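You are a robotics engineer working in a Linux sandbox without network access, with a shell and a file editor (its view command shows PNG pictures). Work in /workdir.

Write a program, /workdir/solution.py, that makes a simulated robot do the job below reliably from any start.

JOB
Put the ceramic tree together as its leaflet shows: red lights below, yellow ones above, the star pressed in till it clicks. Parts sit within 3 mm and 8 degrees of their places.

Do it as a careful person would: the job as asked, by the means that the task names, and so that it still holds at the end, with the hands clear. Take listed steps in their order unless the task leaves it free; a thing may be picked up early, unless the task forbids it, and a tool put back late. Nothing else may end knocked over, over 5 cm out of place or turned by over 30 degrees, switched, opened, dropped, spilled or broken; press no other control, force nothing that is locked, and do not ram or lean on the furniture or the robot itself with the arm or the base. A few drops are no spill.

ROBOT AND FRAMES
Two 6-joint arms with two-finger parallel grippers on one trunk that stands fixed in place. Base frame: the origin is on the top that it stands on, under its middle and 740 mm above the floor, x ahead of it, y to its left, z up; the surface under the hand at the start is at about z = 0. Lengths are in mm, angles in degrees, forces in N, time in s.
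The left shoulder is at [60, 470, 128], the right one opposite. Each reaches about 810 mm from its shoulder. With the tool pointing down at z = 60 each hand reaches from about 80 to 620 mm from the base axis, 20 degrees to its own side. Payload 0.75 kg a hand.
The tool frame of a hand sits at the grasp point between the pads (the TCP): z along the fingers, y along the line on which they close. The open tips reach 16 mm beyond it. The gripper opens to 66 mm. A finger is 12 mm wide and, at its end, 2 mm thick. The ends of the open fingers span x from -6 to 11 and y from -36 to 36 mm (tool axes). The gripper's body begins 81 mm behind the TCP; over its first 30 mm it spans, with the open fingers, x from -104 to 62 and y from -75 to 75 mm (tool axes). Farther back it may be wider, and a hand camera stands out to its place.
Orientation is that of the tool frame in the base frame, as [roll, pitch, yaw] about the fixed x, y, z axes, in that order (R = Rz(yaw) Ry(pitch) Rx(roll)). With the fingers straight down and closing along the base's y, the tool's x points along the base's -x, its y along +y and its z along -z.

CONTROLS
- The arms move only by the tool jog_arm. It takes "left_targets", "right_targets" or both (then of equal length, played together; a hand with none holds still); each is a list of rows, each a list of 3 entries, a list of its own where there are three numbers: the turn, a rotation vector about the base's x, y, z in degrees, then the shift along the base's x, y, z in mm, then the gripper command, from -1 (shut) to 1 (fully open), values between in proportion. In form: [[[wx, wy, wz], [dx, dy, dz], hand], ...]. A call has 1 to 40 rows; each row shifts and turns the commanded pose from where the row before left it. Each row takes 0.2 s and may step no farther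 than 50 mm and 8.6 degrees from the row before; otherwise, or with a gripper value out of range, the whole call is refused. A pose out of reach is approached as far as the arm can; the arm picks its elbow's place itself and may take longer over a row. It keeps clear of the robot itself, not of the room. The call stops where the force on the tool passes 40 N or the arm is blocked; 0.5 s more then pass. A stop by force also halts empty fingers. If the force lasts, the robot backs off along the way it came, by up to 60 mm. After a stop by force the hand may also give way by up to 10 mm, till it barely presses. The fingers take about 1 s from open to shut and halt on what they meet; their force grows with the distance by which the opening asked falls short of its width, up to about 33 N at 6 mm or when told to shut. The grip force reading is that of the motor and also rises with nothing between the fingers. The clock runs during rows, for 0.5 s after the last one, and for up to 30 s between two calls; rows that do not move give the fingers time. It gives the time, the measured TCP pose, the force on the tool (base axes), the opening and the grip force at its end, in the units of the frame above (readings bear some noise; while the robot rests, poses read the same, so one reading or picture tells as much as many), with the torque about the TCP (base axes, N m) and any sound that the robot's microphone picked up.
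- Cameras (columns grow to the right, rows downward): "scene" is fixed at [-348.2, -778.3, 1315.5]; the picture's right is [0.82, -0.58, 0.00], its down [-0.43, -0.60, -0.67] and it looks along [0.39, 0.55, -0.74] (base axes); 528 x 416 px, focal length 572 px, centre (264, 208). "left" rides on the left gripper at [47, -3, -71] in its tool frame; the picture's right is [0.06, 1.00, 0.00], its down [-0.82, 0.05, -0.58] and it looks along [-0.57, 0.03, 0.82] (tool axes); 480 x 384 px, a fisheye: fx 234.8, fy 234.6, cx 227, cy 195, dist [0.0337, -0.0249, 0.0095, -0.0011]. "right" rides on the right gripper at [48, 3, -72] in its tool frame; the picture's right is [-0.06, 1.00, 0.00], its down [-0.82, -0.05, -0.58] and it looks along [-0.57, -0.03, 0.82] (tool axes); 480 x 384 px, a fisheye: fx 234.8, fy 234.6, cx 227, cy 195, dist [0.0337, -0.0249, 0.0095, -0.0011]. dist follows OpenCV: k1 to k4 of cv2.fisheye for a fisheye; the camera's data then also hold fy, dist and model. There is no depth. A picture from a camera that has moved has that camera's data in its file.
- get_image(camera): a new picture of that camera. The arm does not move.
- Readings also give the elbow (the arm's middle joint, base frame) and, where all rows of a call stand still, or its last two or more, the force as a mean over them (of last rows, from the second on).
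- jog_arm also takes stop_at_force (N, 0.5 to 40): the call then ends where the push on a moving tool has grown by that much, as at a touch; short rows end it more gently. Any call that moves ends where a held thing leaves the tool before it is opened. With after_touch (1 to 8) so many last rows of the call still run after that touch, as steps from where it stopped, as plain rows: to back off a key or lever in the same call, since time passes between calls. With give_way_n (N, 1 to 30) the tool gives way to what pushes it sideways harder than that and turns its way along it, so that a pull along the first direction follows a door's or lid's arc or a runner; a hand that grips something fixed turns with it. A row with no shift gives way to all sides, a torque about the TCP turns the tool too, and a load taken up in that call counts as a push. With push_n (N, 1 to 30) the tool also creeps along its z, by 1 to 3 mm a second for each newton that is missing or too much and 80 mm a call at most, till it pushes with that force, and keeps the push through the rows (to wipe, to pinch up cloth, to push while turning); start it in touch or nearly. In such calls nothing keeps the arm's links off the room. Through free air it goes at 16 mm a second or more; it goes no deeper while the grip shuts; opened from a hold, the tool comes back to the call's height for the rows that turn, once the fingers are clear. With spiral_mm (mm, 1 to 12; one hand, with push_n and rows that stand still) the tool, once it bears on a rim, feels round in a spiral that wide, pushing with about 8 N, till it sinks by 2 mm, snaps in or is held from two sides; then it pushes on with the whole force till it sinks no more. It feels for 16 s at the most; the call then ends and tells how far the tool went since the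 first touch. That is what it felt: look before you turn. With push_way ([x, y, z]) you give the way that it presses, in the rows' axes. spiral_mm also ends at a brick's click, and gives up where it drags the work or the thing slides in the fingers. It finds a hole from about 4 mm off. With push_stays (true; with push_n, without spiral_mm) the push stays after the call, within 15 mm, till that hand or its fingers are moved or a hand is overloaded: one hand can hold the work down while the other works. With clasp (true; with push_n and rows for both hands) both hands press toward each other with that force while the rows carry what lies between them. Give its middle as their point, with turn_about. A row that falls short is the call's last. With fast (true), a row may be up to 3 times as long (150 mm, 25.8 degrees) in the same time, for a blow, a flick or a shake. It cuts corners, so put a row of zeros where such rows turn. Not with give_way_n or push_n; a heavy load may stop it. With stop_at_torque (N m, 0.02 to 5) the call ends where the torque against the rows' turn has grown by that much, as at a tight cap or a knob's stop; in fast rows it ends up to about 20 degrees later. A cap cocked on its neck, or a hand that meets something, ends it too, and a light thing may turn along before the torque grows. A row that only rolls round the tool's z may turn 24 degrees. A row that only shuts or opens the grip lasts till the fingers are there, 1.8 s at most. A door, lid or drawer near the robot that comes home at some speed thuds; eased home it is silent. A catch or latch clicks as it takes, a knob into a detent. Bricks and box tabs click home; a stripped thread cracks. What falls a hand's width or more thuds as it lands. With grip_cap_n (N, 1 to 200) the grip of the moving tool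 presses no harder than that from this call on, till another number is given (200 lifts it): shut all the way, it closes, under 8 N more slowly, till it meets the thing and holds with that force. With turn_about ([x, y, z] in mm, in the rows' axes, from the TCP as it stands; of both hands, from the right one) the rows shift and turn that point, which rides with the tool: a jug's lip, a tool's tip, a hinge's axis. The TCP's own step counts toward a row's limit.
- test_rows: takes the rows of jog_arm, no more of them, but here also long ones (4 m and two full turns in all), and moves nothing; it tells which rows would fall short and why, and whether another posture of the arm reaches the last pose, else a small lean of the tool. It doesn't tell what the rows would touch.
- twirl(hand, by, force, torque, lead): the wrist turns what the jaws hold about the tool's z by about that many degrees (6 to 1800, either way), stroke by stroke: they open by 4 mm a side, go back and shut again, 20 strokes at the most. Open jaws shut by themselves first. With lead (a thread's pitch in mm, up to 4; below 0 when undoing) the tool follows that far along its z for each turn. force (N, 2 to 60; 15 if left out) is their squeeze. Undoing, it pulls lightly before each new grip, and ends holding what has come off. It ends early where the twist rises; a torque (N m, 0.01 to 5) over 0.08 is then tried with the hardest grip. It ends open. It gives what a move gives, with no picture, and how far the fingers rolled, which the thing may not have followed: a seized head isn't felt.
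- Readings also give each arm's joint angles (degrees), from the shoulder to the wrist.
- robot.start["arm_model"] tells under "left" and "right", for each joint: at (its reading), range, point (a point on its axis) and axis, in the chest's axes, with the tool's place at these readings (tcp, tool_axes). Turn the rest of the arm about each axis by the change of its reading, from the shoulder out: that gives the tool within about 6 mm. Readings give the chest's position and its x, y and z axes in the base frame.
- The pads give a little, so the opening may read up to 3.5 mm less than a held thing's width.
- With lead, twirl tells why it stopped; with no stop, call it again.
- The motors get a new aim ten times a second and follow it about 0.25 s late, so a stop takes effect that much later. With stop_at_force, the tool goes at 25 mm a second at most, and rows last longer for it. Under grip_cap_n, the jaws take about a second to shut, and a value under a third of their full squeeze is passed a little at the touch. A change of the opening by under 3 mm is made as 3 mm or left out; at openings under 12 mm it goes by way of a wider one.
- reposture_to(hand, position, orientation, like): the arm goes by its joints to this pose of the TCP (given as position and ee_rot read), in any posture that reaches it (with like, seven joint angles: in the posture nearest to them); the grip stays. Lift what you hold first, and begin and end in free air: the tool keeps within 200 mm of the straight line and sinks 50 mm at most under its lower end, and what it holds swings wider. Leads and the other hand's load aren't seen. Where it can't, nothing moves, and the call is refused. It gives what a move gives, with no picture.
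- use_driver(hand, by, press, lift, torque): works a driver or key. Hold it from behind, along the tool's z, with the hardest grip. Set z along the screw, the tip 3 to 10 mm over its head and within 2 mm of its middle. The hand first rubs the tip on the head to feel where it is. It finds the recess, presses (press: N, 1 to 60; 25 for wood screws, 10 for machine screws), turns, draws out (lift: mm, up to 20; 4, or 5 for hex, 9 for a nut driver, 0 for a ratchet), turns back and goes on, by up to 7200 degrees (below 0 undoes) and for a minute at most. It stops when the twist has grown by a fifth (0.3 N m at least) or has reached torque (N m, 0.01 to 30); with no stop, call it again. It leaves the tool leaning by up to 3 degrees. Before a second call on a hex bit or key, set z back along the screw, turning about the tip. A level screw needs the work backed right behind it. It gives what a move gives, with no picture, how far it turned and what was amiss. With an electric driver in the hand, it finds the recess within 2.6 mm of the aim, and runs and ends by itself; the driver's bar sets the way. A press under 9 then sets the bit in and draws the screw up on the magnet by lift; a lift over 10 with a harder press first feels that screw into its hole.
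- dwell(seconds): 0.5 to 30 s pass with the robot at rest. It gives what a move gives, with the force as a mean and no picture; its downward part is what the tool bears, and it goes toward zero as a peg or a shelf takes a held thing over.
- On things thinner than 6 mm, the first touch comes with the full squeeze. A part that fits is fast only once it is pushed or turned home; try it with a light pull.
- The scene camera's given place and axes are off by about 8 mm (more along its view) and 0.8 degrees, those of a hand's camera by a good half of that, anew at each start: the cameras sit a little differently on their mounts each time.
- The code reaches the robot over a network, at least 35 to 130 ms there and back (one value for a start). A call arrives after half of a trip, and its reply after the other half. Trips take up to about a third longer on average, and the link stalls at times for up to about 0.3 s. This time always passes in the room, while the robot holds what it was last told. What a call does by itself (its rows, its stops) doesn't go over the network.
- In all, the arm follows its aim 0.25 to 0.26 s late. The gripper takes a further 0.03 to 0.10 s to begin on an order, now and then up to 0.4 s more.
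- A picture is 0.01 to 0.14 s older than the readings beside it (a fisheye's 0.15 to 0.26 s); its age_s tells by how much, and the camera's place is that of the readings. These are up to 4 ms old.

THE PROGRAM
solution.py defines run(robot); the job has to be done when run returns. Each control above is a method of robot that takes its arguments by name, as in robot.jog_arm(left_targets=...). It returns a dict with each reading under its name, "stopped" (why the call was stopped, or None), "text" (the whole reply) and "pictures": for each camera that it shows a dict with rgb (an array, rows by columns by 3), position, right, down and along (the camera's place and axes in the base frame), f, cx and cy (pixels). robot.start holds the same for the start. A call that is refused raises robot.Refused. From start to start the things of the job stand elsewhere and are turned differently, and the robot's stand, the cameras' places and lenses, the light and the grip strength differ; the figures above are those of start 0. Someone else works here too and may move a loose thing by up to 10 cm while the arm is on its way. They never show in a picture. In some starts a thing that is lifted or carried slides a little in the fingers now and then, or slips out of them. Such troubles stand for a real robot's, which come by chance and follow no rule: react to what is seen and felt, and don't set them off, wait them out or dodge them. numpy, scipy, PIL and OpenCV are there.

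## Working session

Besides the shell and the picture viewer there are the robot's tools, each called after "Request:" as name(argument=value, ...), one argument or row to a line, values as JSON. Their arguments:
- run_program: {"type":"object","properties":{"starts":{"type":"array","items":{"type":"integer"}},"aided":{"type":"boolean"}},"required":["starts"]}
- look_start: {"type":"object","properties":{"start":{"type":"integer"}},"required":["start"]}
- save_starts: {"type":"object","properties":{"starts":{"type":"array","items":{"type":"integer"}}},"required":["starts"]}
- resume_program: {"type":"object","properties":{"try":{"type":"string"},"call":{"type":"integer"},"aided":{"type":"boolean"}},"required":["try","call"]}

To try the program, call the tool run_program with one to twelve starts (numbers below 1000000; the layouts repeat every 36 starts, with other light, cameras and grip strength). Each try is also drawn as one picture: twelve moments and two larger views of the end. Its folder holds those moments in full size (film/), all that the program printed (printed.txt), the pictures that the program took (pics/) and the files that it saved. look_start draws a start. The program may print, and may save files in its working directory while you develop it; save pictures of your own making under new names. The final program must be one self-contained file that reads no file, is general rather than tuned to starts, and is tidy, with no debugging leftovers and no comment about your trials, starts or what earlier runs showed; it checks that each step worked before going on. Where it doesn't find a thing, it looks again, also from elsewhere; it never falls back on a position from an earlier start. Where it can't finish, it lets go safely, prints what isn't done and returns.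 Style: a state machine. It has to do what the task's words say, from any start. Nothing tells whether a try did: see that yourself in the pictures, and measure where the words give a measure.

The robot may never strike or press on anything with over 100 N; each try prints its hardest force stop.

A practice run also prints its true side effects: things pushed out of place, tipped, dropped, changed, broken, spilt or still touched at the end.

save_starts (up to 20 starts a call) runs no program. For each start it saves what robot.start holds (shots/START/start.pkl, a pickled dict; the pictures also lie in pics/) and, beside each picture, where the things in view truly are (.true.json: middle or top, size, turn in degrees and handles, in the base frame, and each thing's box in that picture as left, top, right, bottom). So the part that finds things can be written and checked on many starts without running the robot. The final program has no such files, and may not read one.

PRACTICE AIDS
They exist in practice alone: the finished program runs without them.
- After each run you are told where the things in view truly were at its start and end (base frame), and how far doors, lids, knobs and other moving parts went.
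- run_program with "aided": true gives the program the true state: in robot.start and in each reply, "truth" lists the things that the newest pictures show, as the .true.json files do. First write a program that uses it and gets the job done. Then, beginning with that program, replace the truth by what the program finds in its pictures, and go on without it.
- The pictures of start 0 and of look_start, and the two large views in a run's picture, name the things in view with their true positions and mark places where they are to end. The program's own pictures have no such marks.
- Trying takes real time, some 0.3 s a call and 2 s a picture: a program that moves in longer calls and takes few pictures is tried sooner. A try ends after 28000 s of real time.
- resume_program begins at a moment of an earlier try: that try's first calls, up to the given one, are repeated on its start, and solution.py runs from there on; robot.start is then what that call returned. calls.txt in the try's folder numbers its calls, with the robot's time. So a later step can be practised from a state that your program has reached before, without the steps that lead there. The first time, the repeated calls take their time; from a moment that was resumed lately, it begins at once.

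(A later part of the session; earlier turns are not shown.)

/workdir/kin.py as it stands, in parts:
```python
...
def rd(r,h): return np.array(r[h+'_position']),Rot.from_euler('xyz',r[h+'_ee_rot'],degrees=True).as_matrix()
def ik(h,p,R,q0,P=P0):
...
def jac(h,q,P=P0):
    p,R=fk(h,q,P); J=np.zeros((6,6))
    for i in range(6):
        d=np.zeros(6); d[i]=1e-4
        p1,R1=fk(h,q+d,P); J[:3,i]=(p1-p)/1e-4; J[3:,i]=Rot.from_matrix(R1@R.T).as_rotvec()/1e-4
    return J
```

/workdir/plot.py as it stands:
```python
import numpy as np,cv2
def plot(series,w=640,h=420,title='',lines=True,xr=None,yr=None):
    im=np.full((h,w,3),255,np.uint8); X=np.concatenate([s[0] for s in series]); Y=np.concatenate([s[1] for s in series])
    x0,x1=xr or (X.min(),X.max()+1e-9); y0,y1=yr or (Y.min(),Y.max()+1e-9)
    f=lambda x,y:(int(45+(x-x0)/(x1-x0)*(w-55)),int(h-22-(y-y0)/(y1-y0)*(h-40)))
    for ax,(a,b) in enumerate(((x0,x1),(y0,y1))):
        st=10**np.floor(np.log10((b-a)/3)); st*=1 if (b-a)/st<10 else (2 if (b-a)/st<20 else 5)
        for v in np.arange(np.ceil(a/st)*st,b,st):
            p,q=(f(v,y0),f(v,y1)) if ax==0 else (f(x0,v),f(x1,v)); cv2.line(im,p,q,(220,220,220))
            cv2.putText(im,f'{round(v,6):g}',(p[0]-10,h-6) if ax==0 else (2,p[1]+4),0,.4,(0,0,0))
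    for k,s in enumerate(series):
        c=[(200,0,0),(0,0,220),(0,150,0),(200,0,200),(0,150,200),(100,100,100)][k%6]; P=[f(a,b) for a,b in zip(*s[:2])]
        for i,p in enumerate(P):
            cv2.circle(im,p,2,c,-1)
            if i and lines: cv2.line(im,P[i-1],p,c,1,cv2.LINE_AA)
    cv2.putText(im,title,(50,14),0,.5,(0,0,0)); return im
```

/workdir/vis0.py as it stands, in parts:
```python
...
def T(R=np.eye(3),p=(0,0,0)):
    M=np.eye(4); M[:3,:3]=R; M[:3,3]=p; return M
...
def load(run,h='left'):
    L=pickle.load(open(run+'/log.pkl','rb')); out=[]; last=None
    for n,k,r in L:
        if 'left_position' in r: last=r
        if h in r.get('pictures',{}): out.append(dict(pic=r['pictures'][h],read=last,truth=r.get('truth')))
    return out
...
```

View /workdir/tmp/a.png

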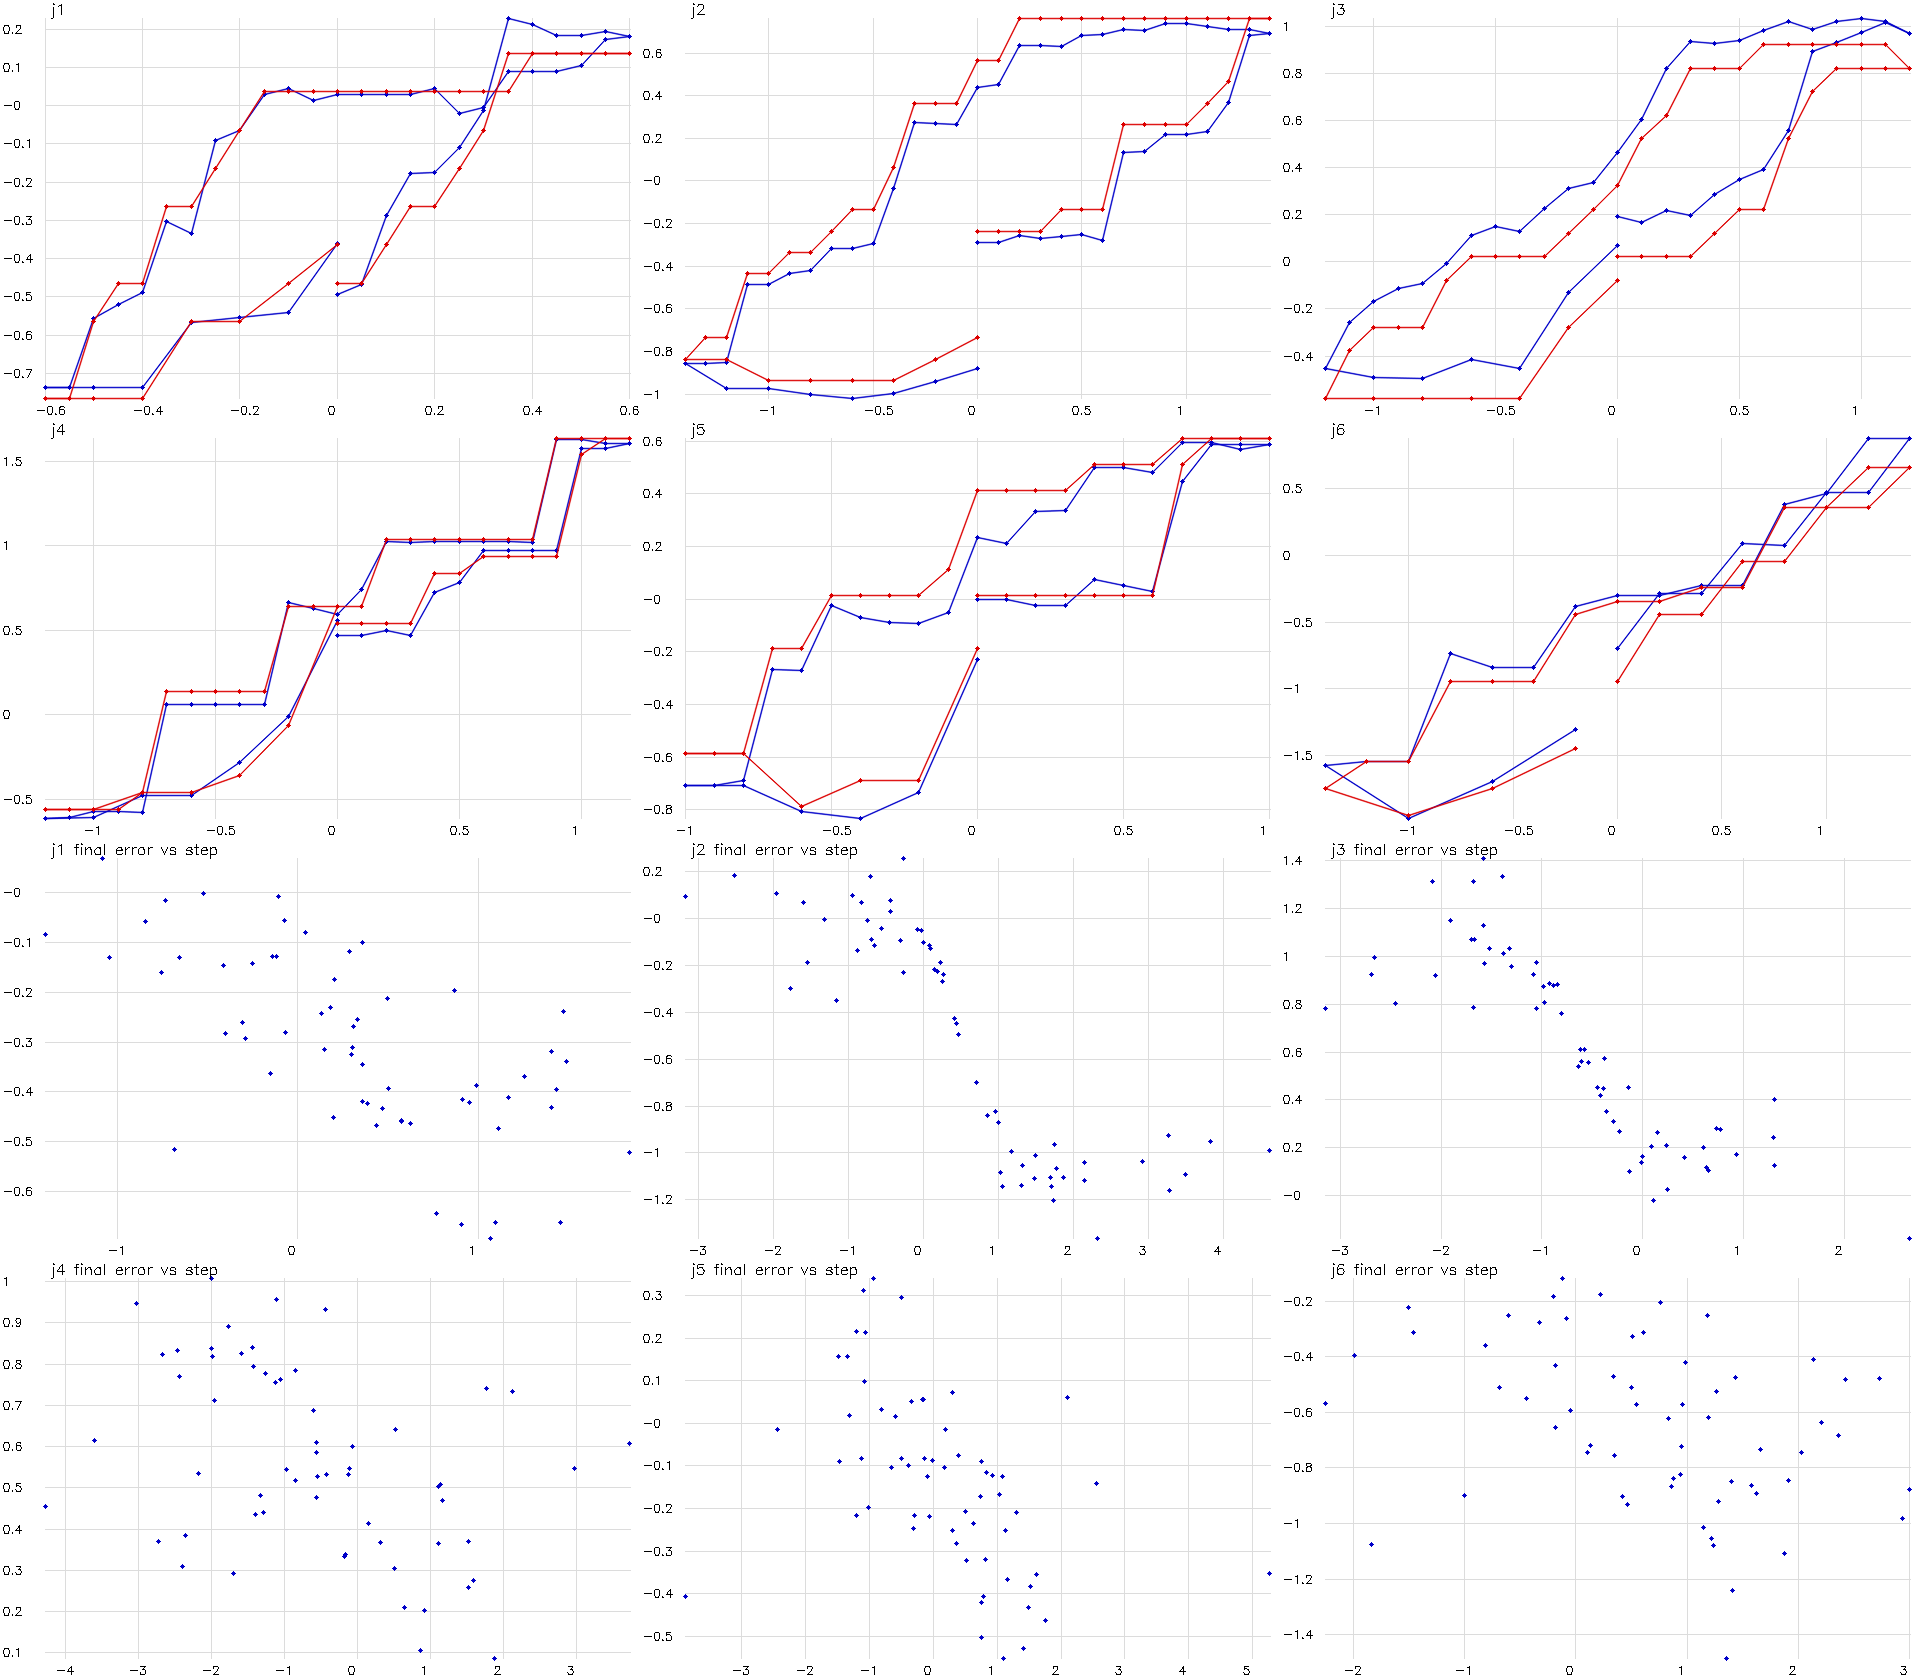

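```bash
cd /workdir; python3 - <<'E'
from vis0 import *
from plot import plot
np.set_printoptions(precision=2,suppress=True,linewidth=200)
rec=pickle.load(open('runs/007_start25/rec.pkl','rb'))
print(rec[-1][1]['text'])
C=np.array([r[0] for r in rec]); M=np.array([ik('left',*rd(r[1],'left'),r[0]) for r in rec])
tau=[]
for q,(c,r) in zip(M,rec):
    J=jac('left',q)*57.296; J[:3]/=1000; tau.append(J.T@np.r_[r['left_wrist_force'],r['left_moment']])
tau=np.array(tau)
ims=[plot([((C-M)[:240,j],tau[:240,j]),((C-M)[240:,j],tau[240:,j])],lines=False,title=f'j{j+1} tau vs cmd-meas') for j in range(6)]
k=[np.polyfit((C-M)[240:,j],tau[240:,j],1)[0] for j in range(6)];print(k)
ims+=[plot([(np.arange(len(C)),(C-M)[:,j]-tau[:,j]/k[j])],lines=False,title=f'j{j+1} drift') for j in range(6)]
cv2.imwrite('tmp/a.png',np.vstack([np.hstack(ims[i:i+3]) for i in (0,3,6,9)]))
E
```

```text
clock: 258.6
left_position: [325.9, 246.4, 132.4]
left_ee_rot: [-179.3, 14.9, 150.3]
left_wrist_force: [2.7, -3.3, -0.6]
left_mean force: [3.56, -2.66, 0.18]
left_moment: [-0.11, -0.07, -0.03]
left_opening: 66.0
left_finger_force: 0.1
left_joint angles: [41.4, -8.0, 0.0, 119.2, -2.8, 54.3, 12.9]
left_elbow: [73.1, 459.0, 433.1]
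right_position: [352.3, -33.4, 218.0]
right_ee_rot: [-179.2, -0.7, -179.9]
right_wrist_force: [0.4, 0.0, 0.5]
right_mean force: [-0.1, 0.07, 0.13]
right_moment: [0.0, 0.04, 0.01]
right_opening: 66.0
right_finger_force: 0.1
right_joint angles: [56.1, 44.8, 0.0, 21.9, 0.2, 114.4, 56.1]
right_elbow: [201.1, -259.0, 298.9]
left joints allow a turn about the tool's z of: [180.0, -160.0]
chest position: [-0.0, 0.0, 128.1]
chest axes: [[1.0, 0.0, 0.0], [0.0, 1.0, 0.0], [0.0, 0.0, 1.0]]
[np.float64(-0.11997566158522945), np.float64(-0.5694829082854574), np.float64(-2.4389845275476874), np.float64(-0.04248272952272845), np.float64(-0.09804899135753362), np.float64(-0.012564620025262223)]
```

View /workdir/tmp/a.png

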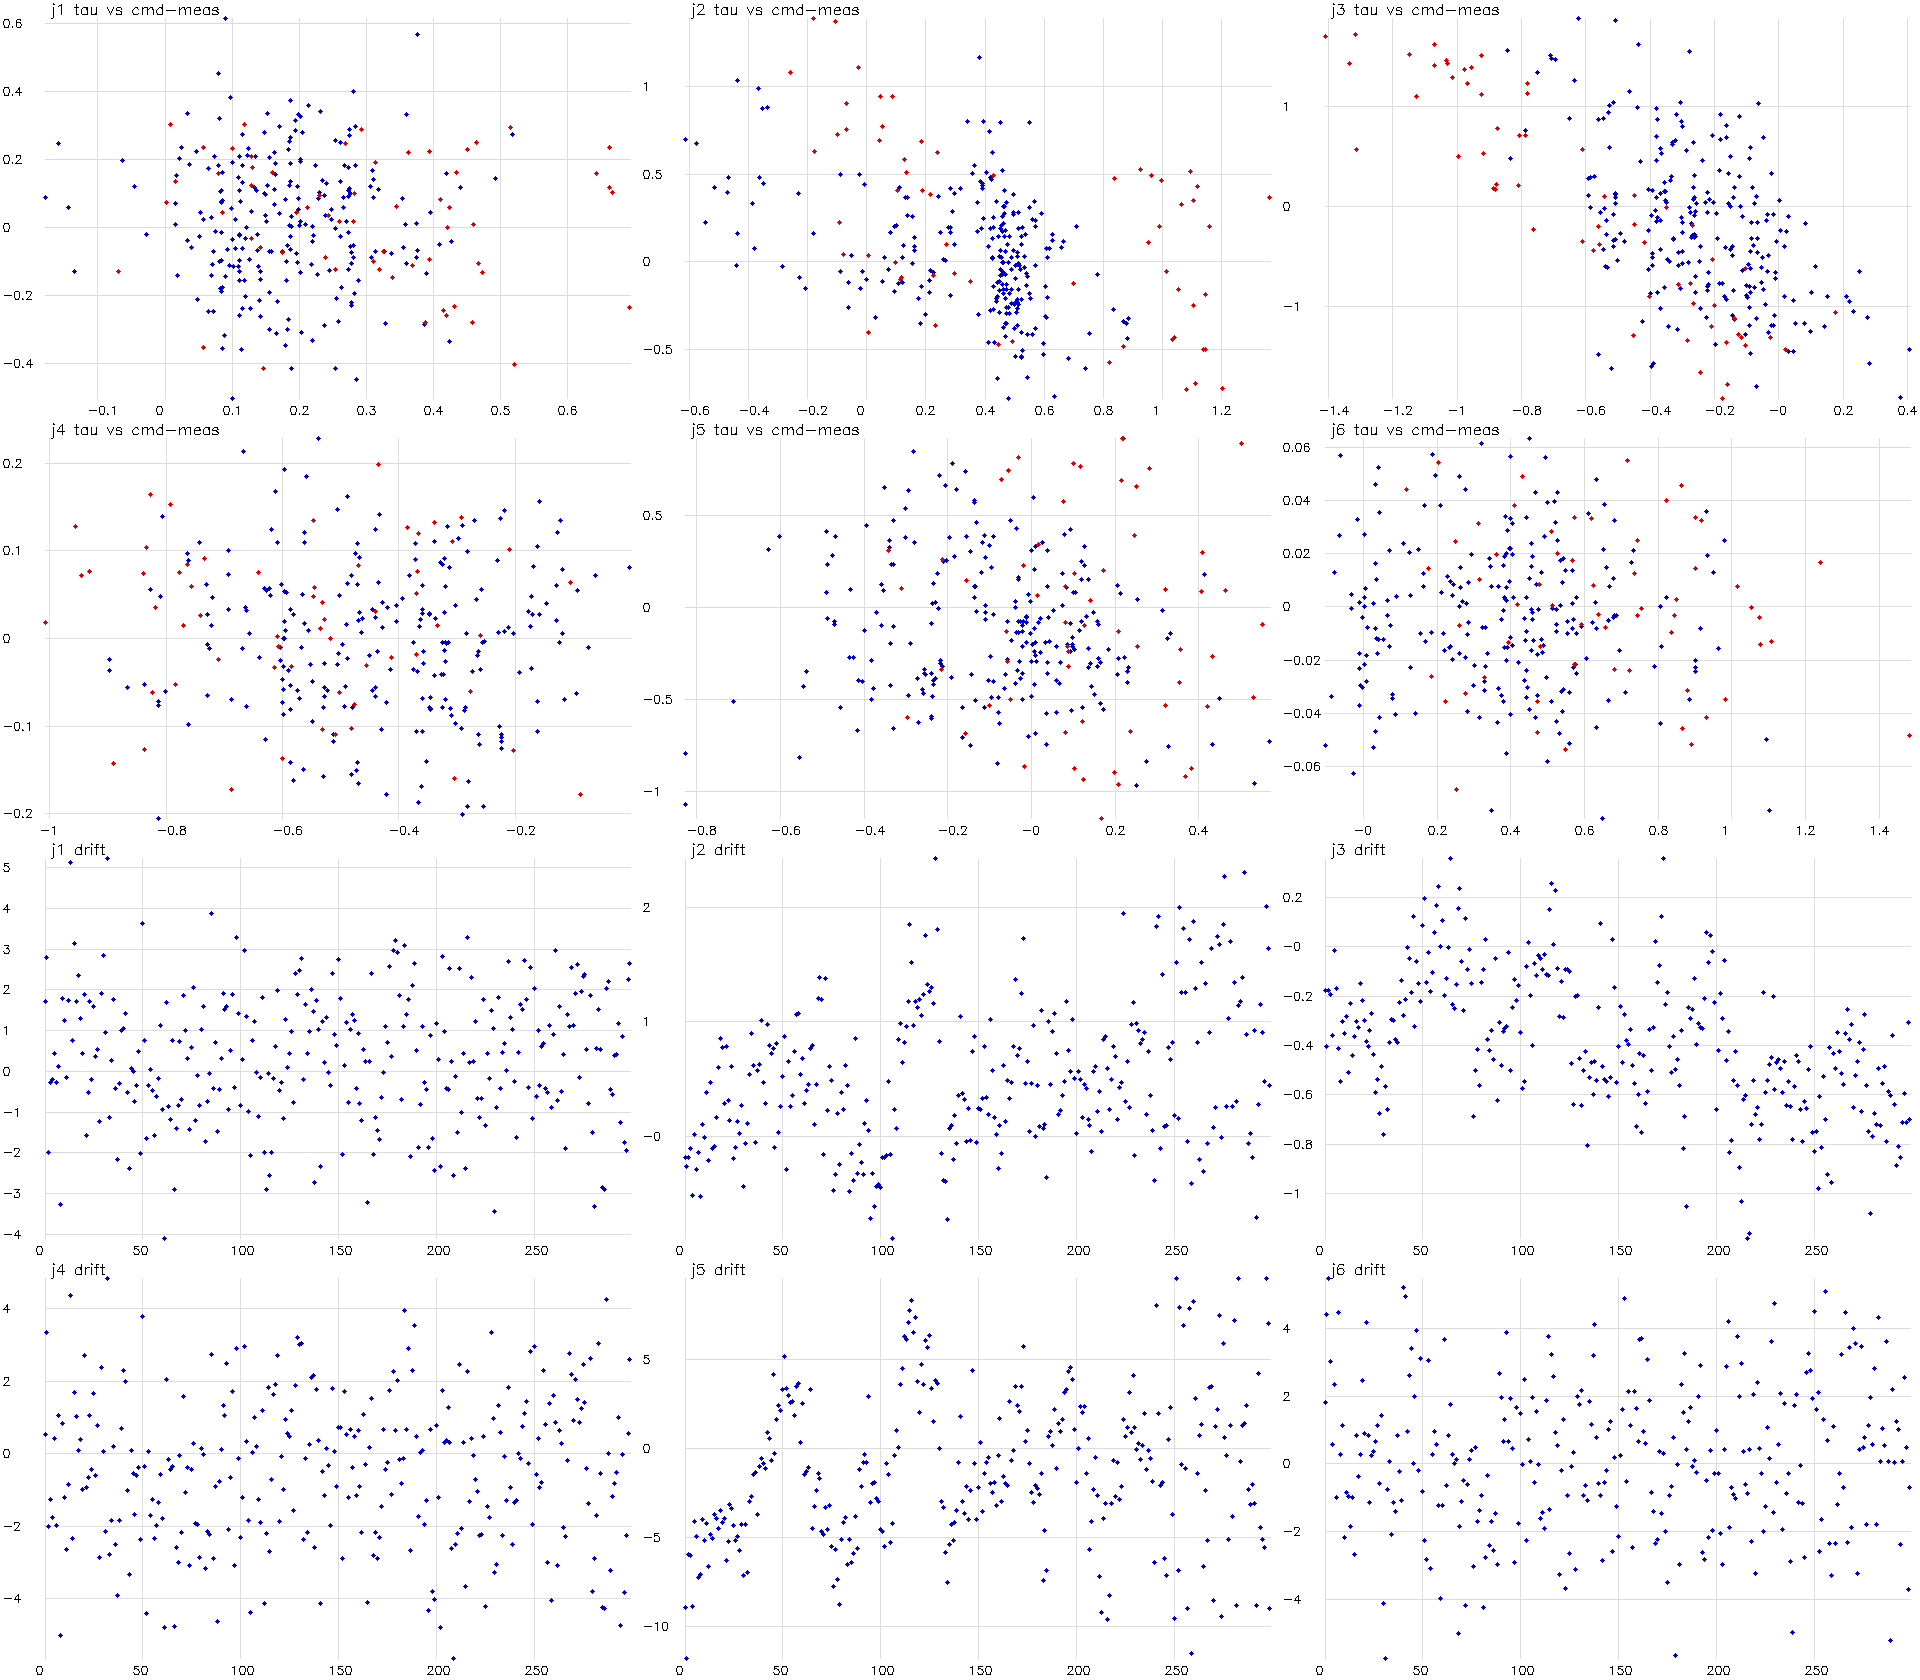

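```bash
cd /workdir; ls -la; cat lib0.py; cat kin.py; cat vis0.py
```

```text
total 88
drwxr-xr-x  7 agent agent 4096 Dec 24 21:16 .
drwxr-xr-x 22 root  root  4096 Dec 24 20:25 ..
-rw-r--r--  1 agent agent 1480 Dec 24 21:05 cal1.py
-rw-r--r--  1 agent agent 4969 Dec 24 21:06 fing1.py
-rw-r--r--  1 agent agent 2611 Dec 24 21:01 geo1.py
-rw-r--r--  1 agent agent 6079 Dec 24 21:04 geo2.py
-rw-r--r--  1 agent agent  760 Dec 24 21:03 geo3.py
-rw-r--r--  1 agent agent 1370 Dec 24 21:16 kin.py
-rw-r--r--  1 agent agent 1773 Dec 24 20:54 lib0.py
-rw-r--r--  1 agent agent  823 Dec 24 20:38 montage.py
drwxr-xr-x  2 agent agent 4096 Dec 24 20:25 pics
-rw-r--r--  1 agent agent 1106 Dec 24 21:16 plot.py
drwxr-xr-x  7 agent agent 4096 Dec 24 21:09 runs
drwxr-xr-x 38 agent agent 4096 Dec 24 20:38 shots
-rw-r--r--  1 agent agent 3712 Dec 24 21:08 solution.py
drwxr-xr-x  3 agent agent 4096 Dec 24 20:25 start0
-rw-r--r--  1 agent agent  804 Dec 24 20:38 summ.py
drwxr-xr-x  2 agent agent 4096 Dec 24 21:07 tmp
-rw-r--r--  1 agent agent  332 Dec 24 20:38 tools_view.py
-rw-r--r--  1 agent agent 2070 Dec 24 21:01 vis0.py
import numpy as np, pickle, time
from scipy.spatial.transform import Rotation as Rot
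DOWN=np.diag([-1.,1,-1])
def Rz(a): return Rot.from_euler('z',a,degrees=True).as_matrix()
def Ry(a): return Rot.from_euler('y',a,degrees=True).as_matrix()
def Rx(a): return Rot.from_euler('x',a,degrees=True).as_matrix()
class X:
    def __init__(s,robot):
        s.r=robot; s.last=robot.start; s.g={'left':1.,'right':1.}; s.log=[('start',{},robot.start)]
        s.cmd={h:s.pose(h) for h in s.g}
    def pose(s,h):
        return np.array(s.last[h+'_position']),Rot.from_euler('xyz',s.last[h+'_ee_rot'],degrees=True).as_matrix()
    def call(s,name,**k):
        r=getattr(s.r,name)(**k)
        if 'left_position' in r: s.last=r
        s.log.append((name,k,r))
        return r
    def rel(s,h,d=(0,0,0),w=(0,0,0),g=None,step=30,hold=0,**k):
        d=np.array(d,float);w=np.array(w,float)
        if g is not None: s.g[h]=g
        n=int(max(1,np.ceil(np.linalg.norm(d)/step),np.ceil(np.linalg.norm(w)/7)))
        rows=[[list(w/n),list(d/n),s.g[h]]]*n+[[[0,0,0],[0,0,0],s.g[h]]]*hold
        s.cmd[h]=(s.cmd[h][0]+d,Rot.from_rotvec(w,degrees=True).as_matrix()@s.cmd[h][1])
        return s.call('jog_arm',**{h+'_targets':rows},**k)
    def go(s,h,p,R=None,hold=2,**k):
        p0,R0=s.cmd[h]
        w=np.zeros(3) if R is None else Rot.from_matrix(R@R0.T).as_rotvec(degrees=True)
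        r=s.rel(h,np.array(p)-p0,w,hold=hold,**k)
        p1,R1=s.pose(h)
        if np.linalg.norm(p1-p)>15 or r['stopped']: print('go',h,np.round(p,1),'->',p1,r['stopped'],r['text'][:200])
        return r
    def pic(s,c):
        return s.call('get_image',camera=c)
    def save(s): pickle.dump(s.log,open('log.pkl','wb'))
    def find(s,n): return [t for t in s.r.start['truth'] if n in t['name']]
import numpy as np
from scipy.spatial.transform import Rotation as Rot
def rz(a): c,s=np.cos(a),np.sin(a); return np.array([[c,-s,0],[s,c,0],[0,0,1.]])
def ry(a): c,s=np.cos(a),np.sin(a); return np.array([[c,0,s],[0,1.,0],[-s,0,c]])
def rx(a): c,s=np.cos(a),np.sin(a); return np.array([[1.,0,0],[0,c,-s],[0,s,c]])
P0=dict(L1=300.,O=60.,L2=300.,L3=200.,Z=128.3)
def fk(h,q,P=P0):
    sg=1 if h=='left' else -1
    a=np.radians(q)
    R=rz(-sg*a[0])@ry(a[1])
    p=np.array([60,470.*sg,P['Z']])+R@[P['O'],0,P['L1']]
    R=R@ry(a[2]); p=p+R@[0,0,P['L2']]
    R=R@rz(-sg*a[3])@ry(a[4])@rz(-sg*a[5])
    return p+R@[0,0,P['L3']],R
def q6(r,h): q=r[h+'_joint angles']; return np.array([q[0],q[1],q[3],q[4],q[5],q[6]])
def rd(r,h): return np.array(r[h+'_position']),Rot.from_euler('xyz',r[h+'_ee_rot'],degrees=True).as_matrix()
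def ik(h,p,R,q0,P=P0):
    q=np.array(q0,float)
    for _ in range(30):
        p1,R1=fk(h,q,P)
        e=np.r_[p-p1,Rot.from_matrix(R@R1.T).as_rotvec()*200]
        if np.abs(e).max()<1e-4: break
        J=jac(h,q,P); J[3:]*=200
        d=np.linalg.lstsq(J,e,rcond=1e-6)[0]
        q+=d*min(1,15/np.abs(d).max())
    return q
def jac(h,q,P=P0):
    p,R=fk(h,q,P); J=np.zeros((6,6))
    for i in range(6):
        d=np.zeros(6); d[i]=1e-4
        p1,R1=fk(h,q+d,P); J[:3,i]=(p1-p)/1e-4; J[3:,i]=Rot.from_matrix(R1@R.T).as_rotvec()/1e-4
    return J
import numpy as np,cv2,pickle
from scipy.spatial.transform import Rotation as Rot
from kin import *
def T(R=np.eye(3),p=(0,0,0)):
    M=np.eye(4); M[:3,:3]=R; M[:3,3]=p; return M
def inv(M): return T(M[:3,:3].T,-M[:3,:3].T@M[:3,3])
def ap(M,P): return np.asarray(P)@M[:3,:3].T+M[:3,3]
def ex(v): return T(Rot.from_rotvec(v[3:]).as_matrix(),v[:3])
def lg(M): return np.r_[M[:3,3],Rot.from_matrix(M[:3,:3]).as_rotvec()]
def lgd(M): return np.r_[M[:3,3],Rot.from_matrix(M[:3,:3]).as_rotvec(degrees=True)]
def campose(p):
    R=np.c_[p['right'],p['down'],p['along']]; u,_,v=np.linalg.svd(R); return T(u@v,p['position'])
def proj(p,Pc):
    Pc=np.asarray(Pc,float)
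    if 'dist' in p:
        r=np.hypot(Pc[...,0],Pc[...,1])+1e-9; th=np.arctan2(r,Pc[...,2]); t2=th*th; k=p['dist']
        s=th*(1+t2*(k[0]+t2*(k[1]+t2*(k[2]+t2*k[3]))))/r
        return np.stack([p['cx']+p['f']*s*Pc[...,0],p['cy']+p['fy']*s*Pc[...,1]],-1)
    return np.stack([p['cx']+p['f']*Pc[...,0]/Pc[...,2],p['cy']+p['f']*Pc[...,1]/Pc[...,2]],-1)
def ray(p,uv):
    uv=np.asarray(uv,float)
    x=(uv[...,0]-p['cx'])/p['f']; y=(uv[...,1]-p['cy'])/p.get('fy',p['f'])
    if 'dist' not in p:
        d=np.stack([x,y,np.ones_like(x)],-1); return d/np.linalg.norm(d,axis=-1,keepdims=True)
    r=np.hypot(x,y)+1e-9; th=r.copy(); k=p['dist']
    for _ in range(8):
        t2=th*th; th=r/(1+t2*(k[0]+t2*(k[1]+t2*(k[2]+t2*k[3]))))
    return np.stack([np.sin(th)*x/r,np.sin(th)*y/r,np.cos(th)],-1)
def load(run,h='left'):
    L=pickle.load(open(run+'/log.pkl','rb')); out=[]; last=None
    for n,k,r in L:
        if 'left_position' in r: last=r
        if h in r.get('pictures',{}): out.append(dict(pic=r['pictures'][h],read=last,truth=r.get('truth')))
    return out
def canvas(p,s=3): return cv2.resize(np.ascontiguousarray(p['rgb'][...,::-1]),None,fx=s,fy=s,interpolation=cv2.INTER_CUBIC)
def dots(im,uv,s=3,col=(255,0,255),r=1):
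    for u in np.asarray(uv).reshape(-1,2):
        if np.all(np.abs(u)<2000): cv2.circle(im,tuple(np.round(((u+.5)*s-.5)*8).astype(int).tolist()),int(r*8),col,-1,cv2.LINE_AA,3)
```

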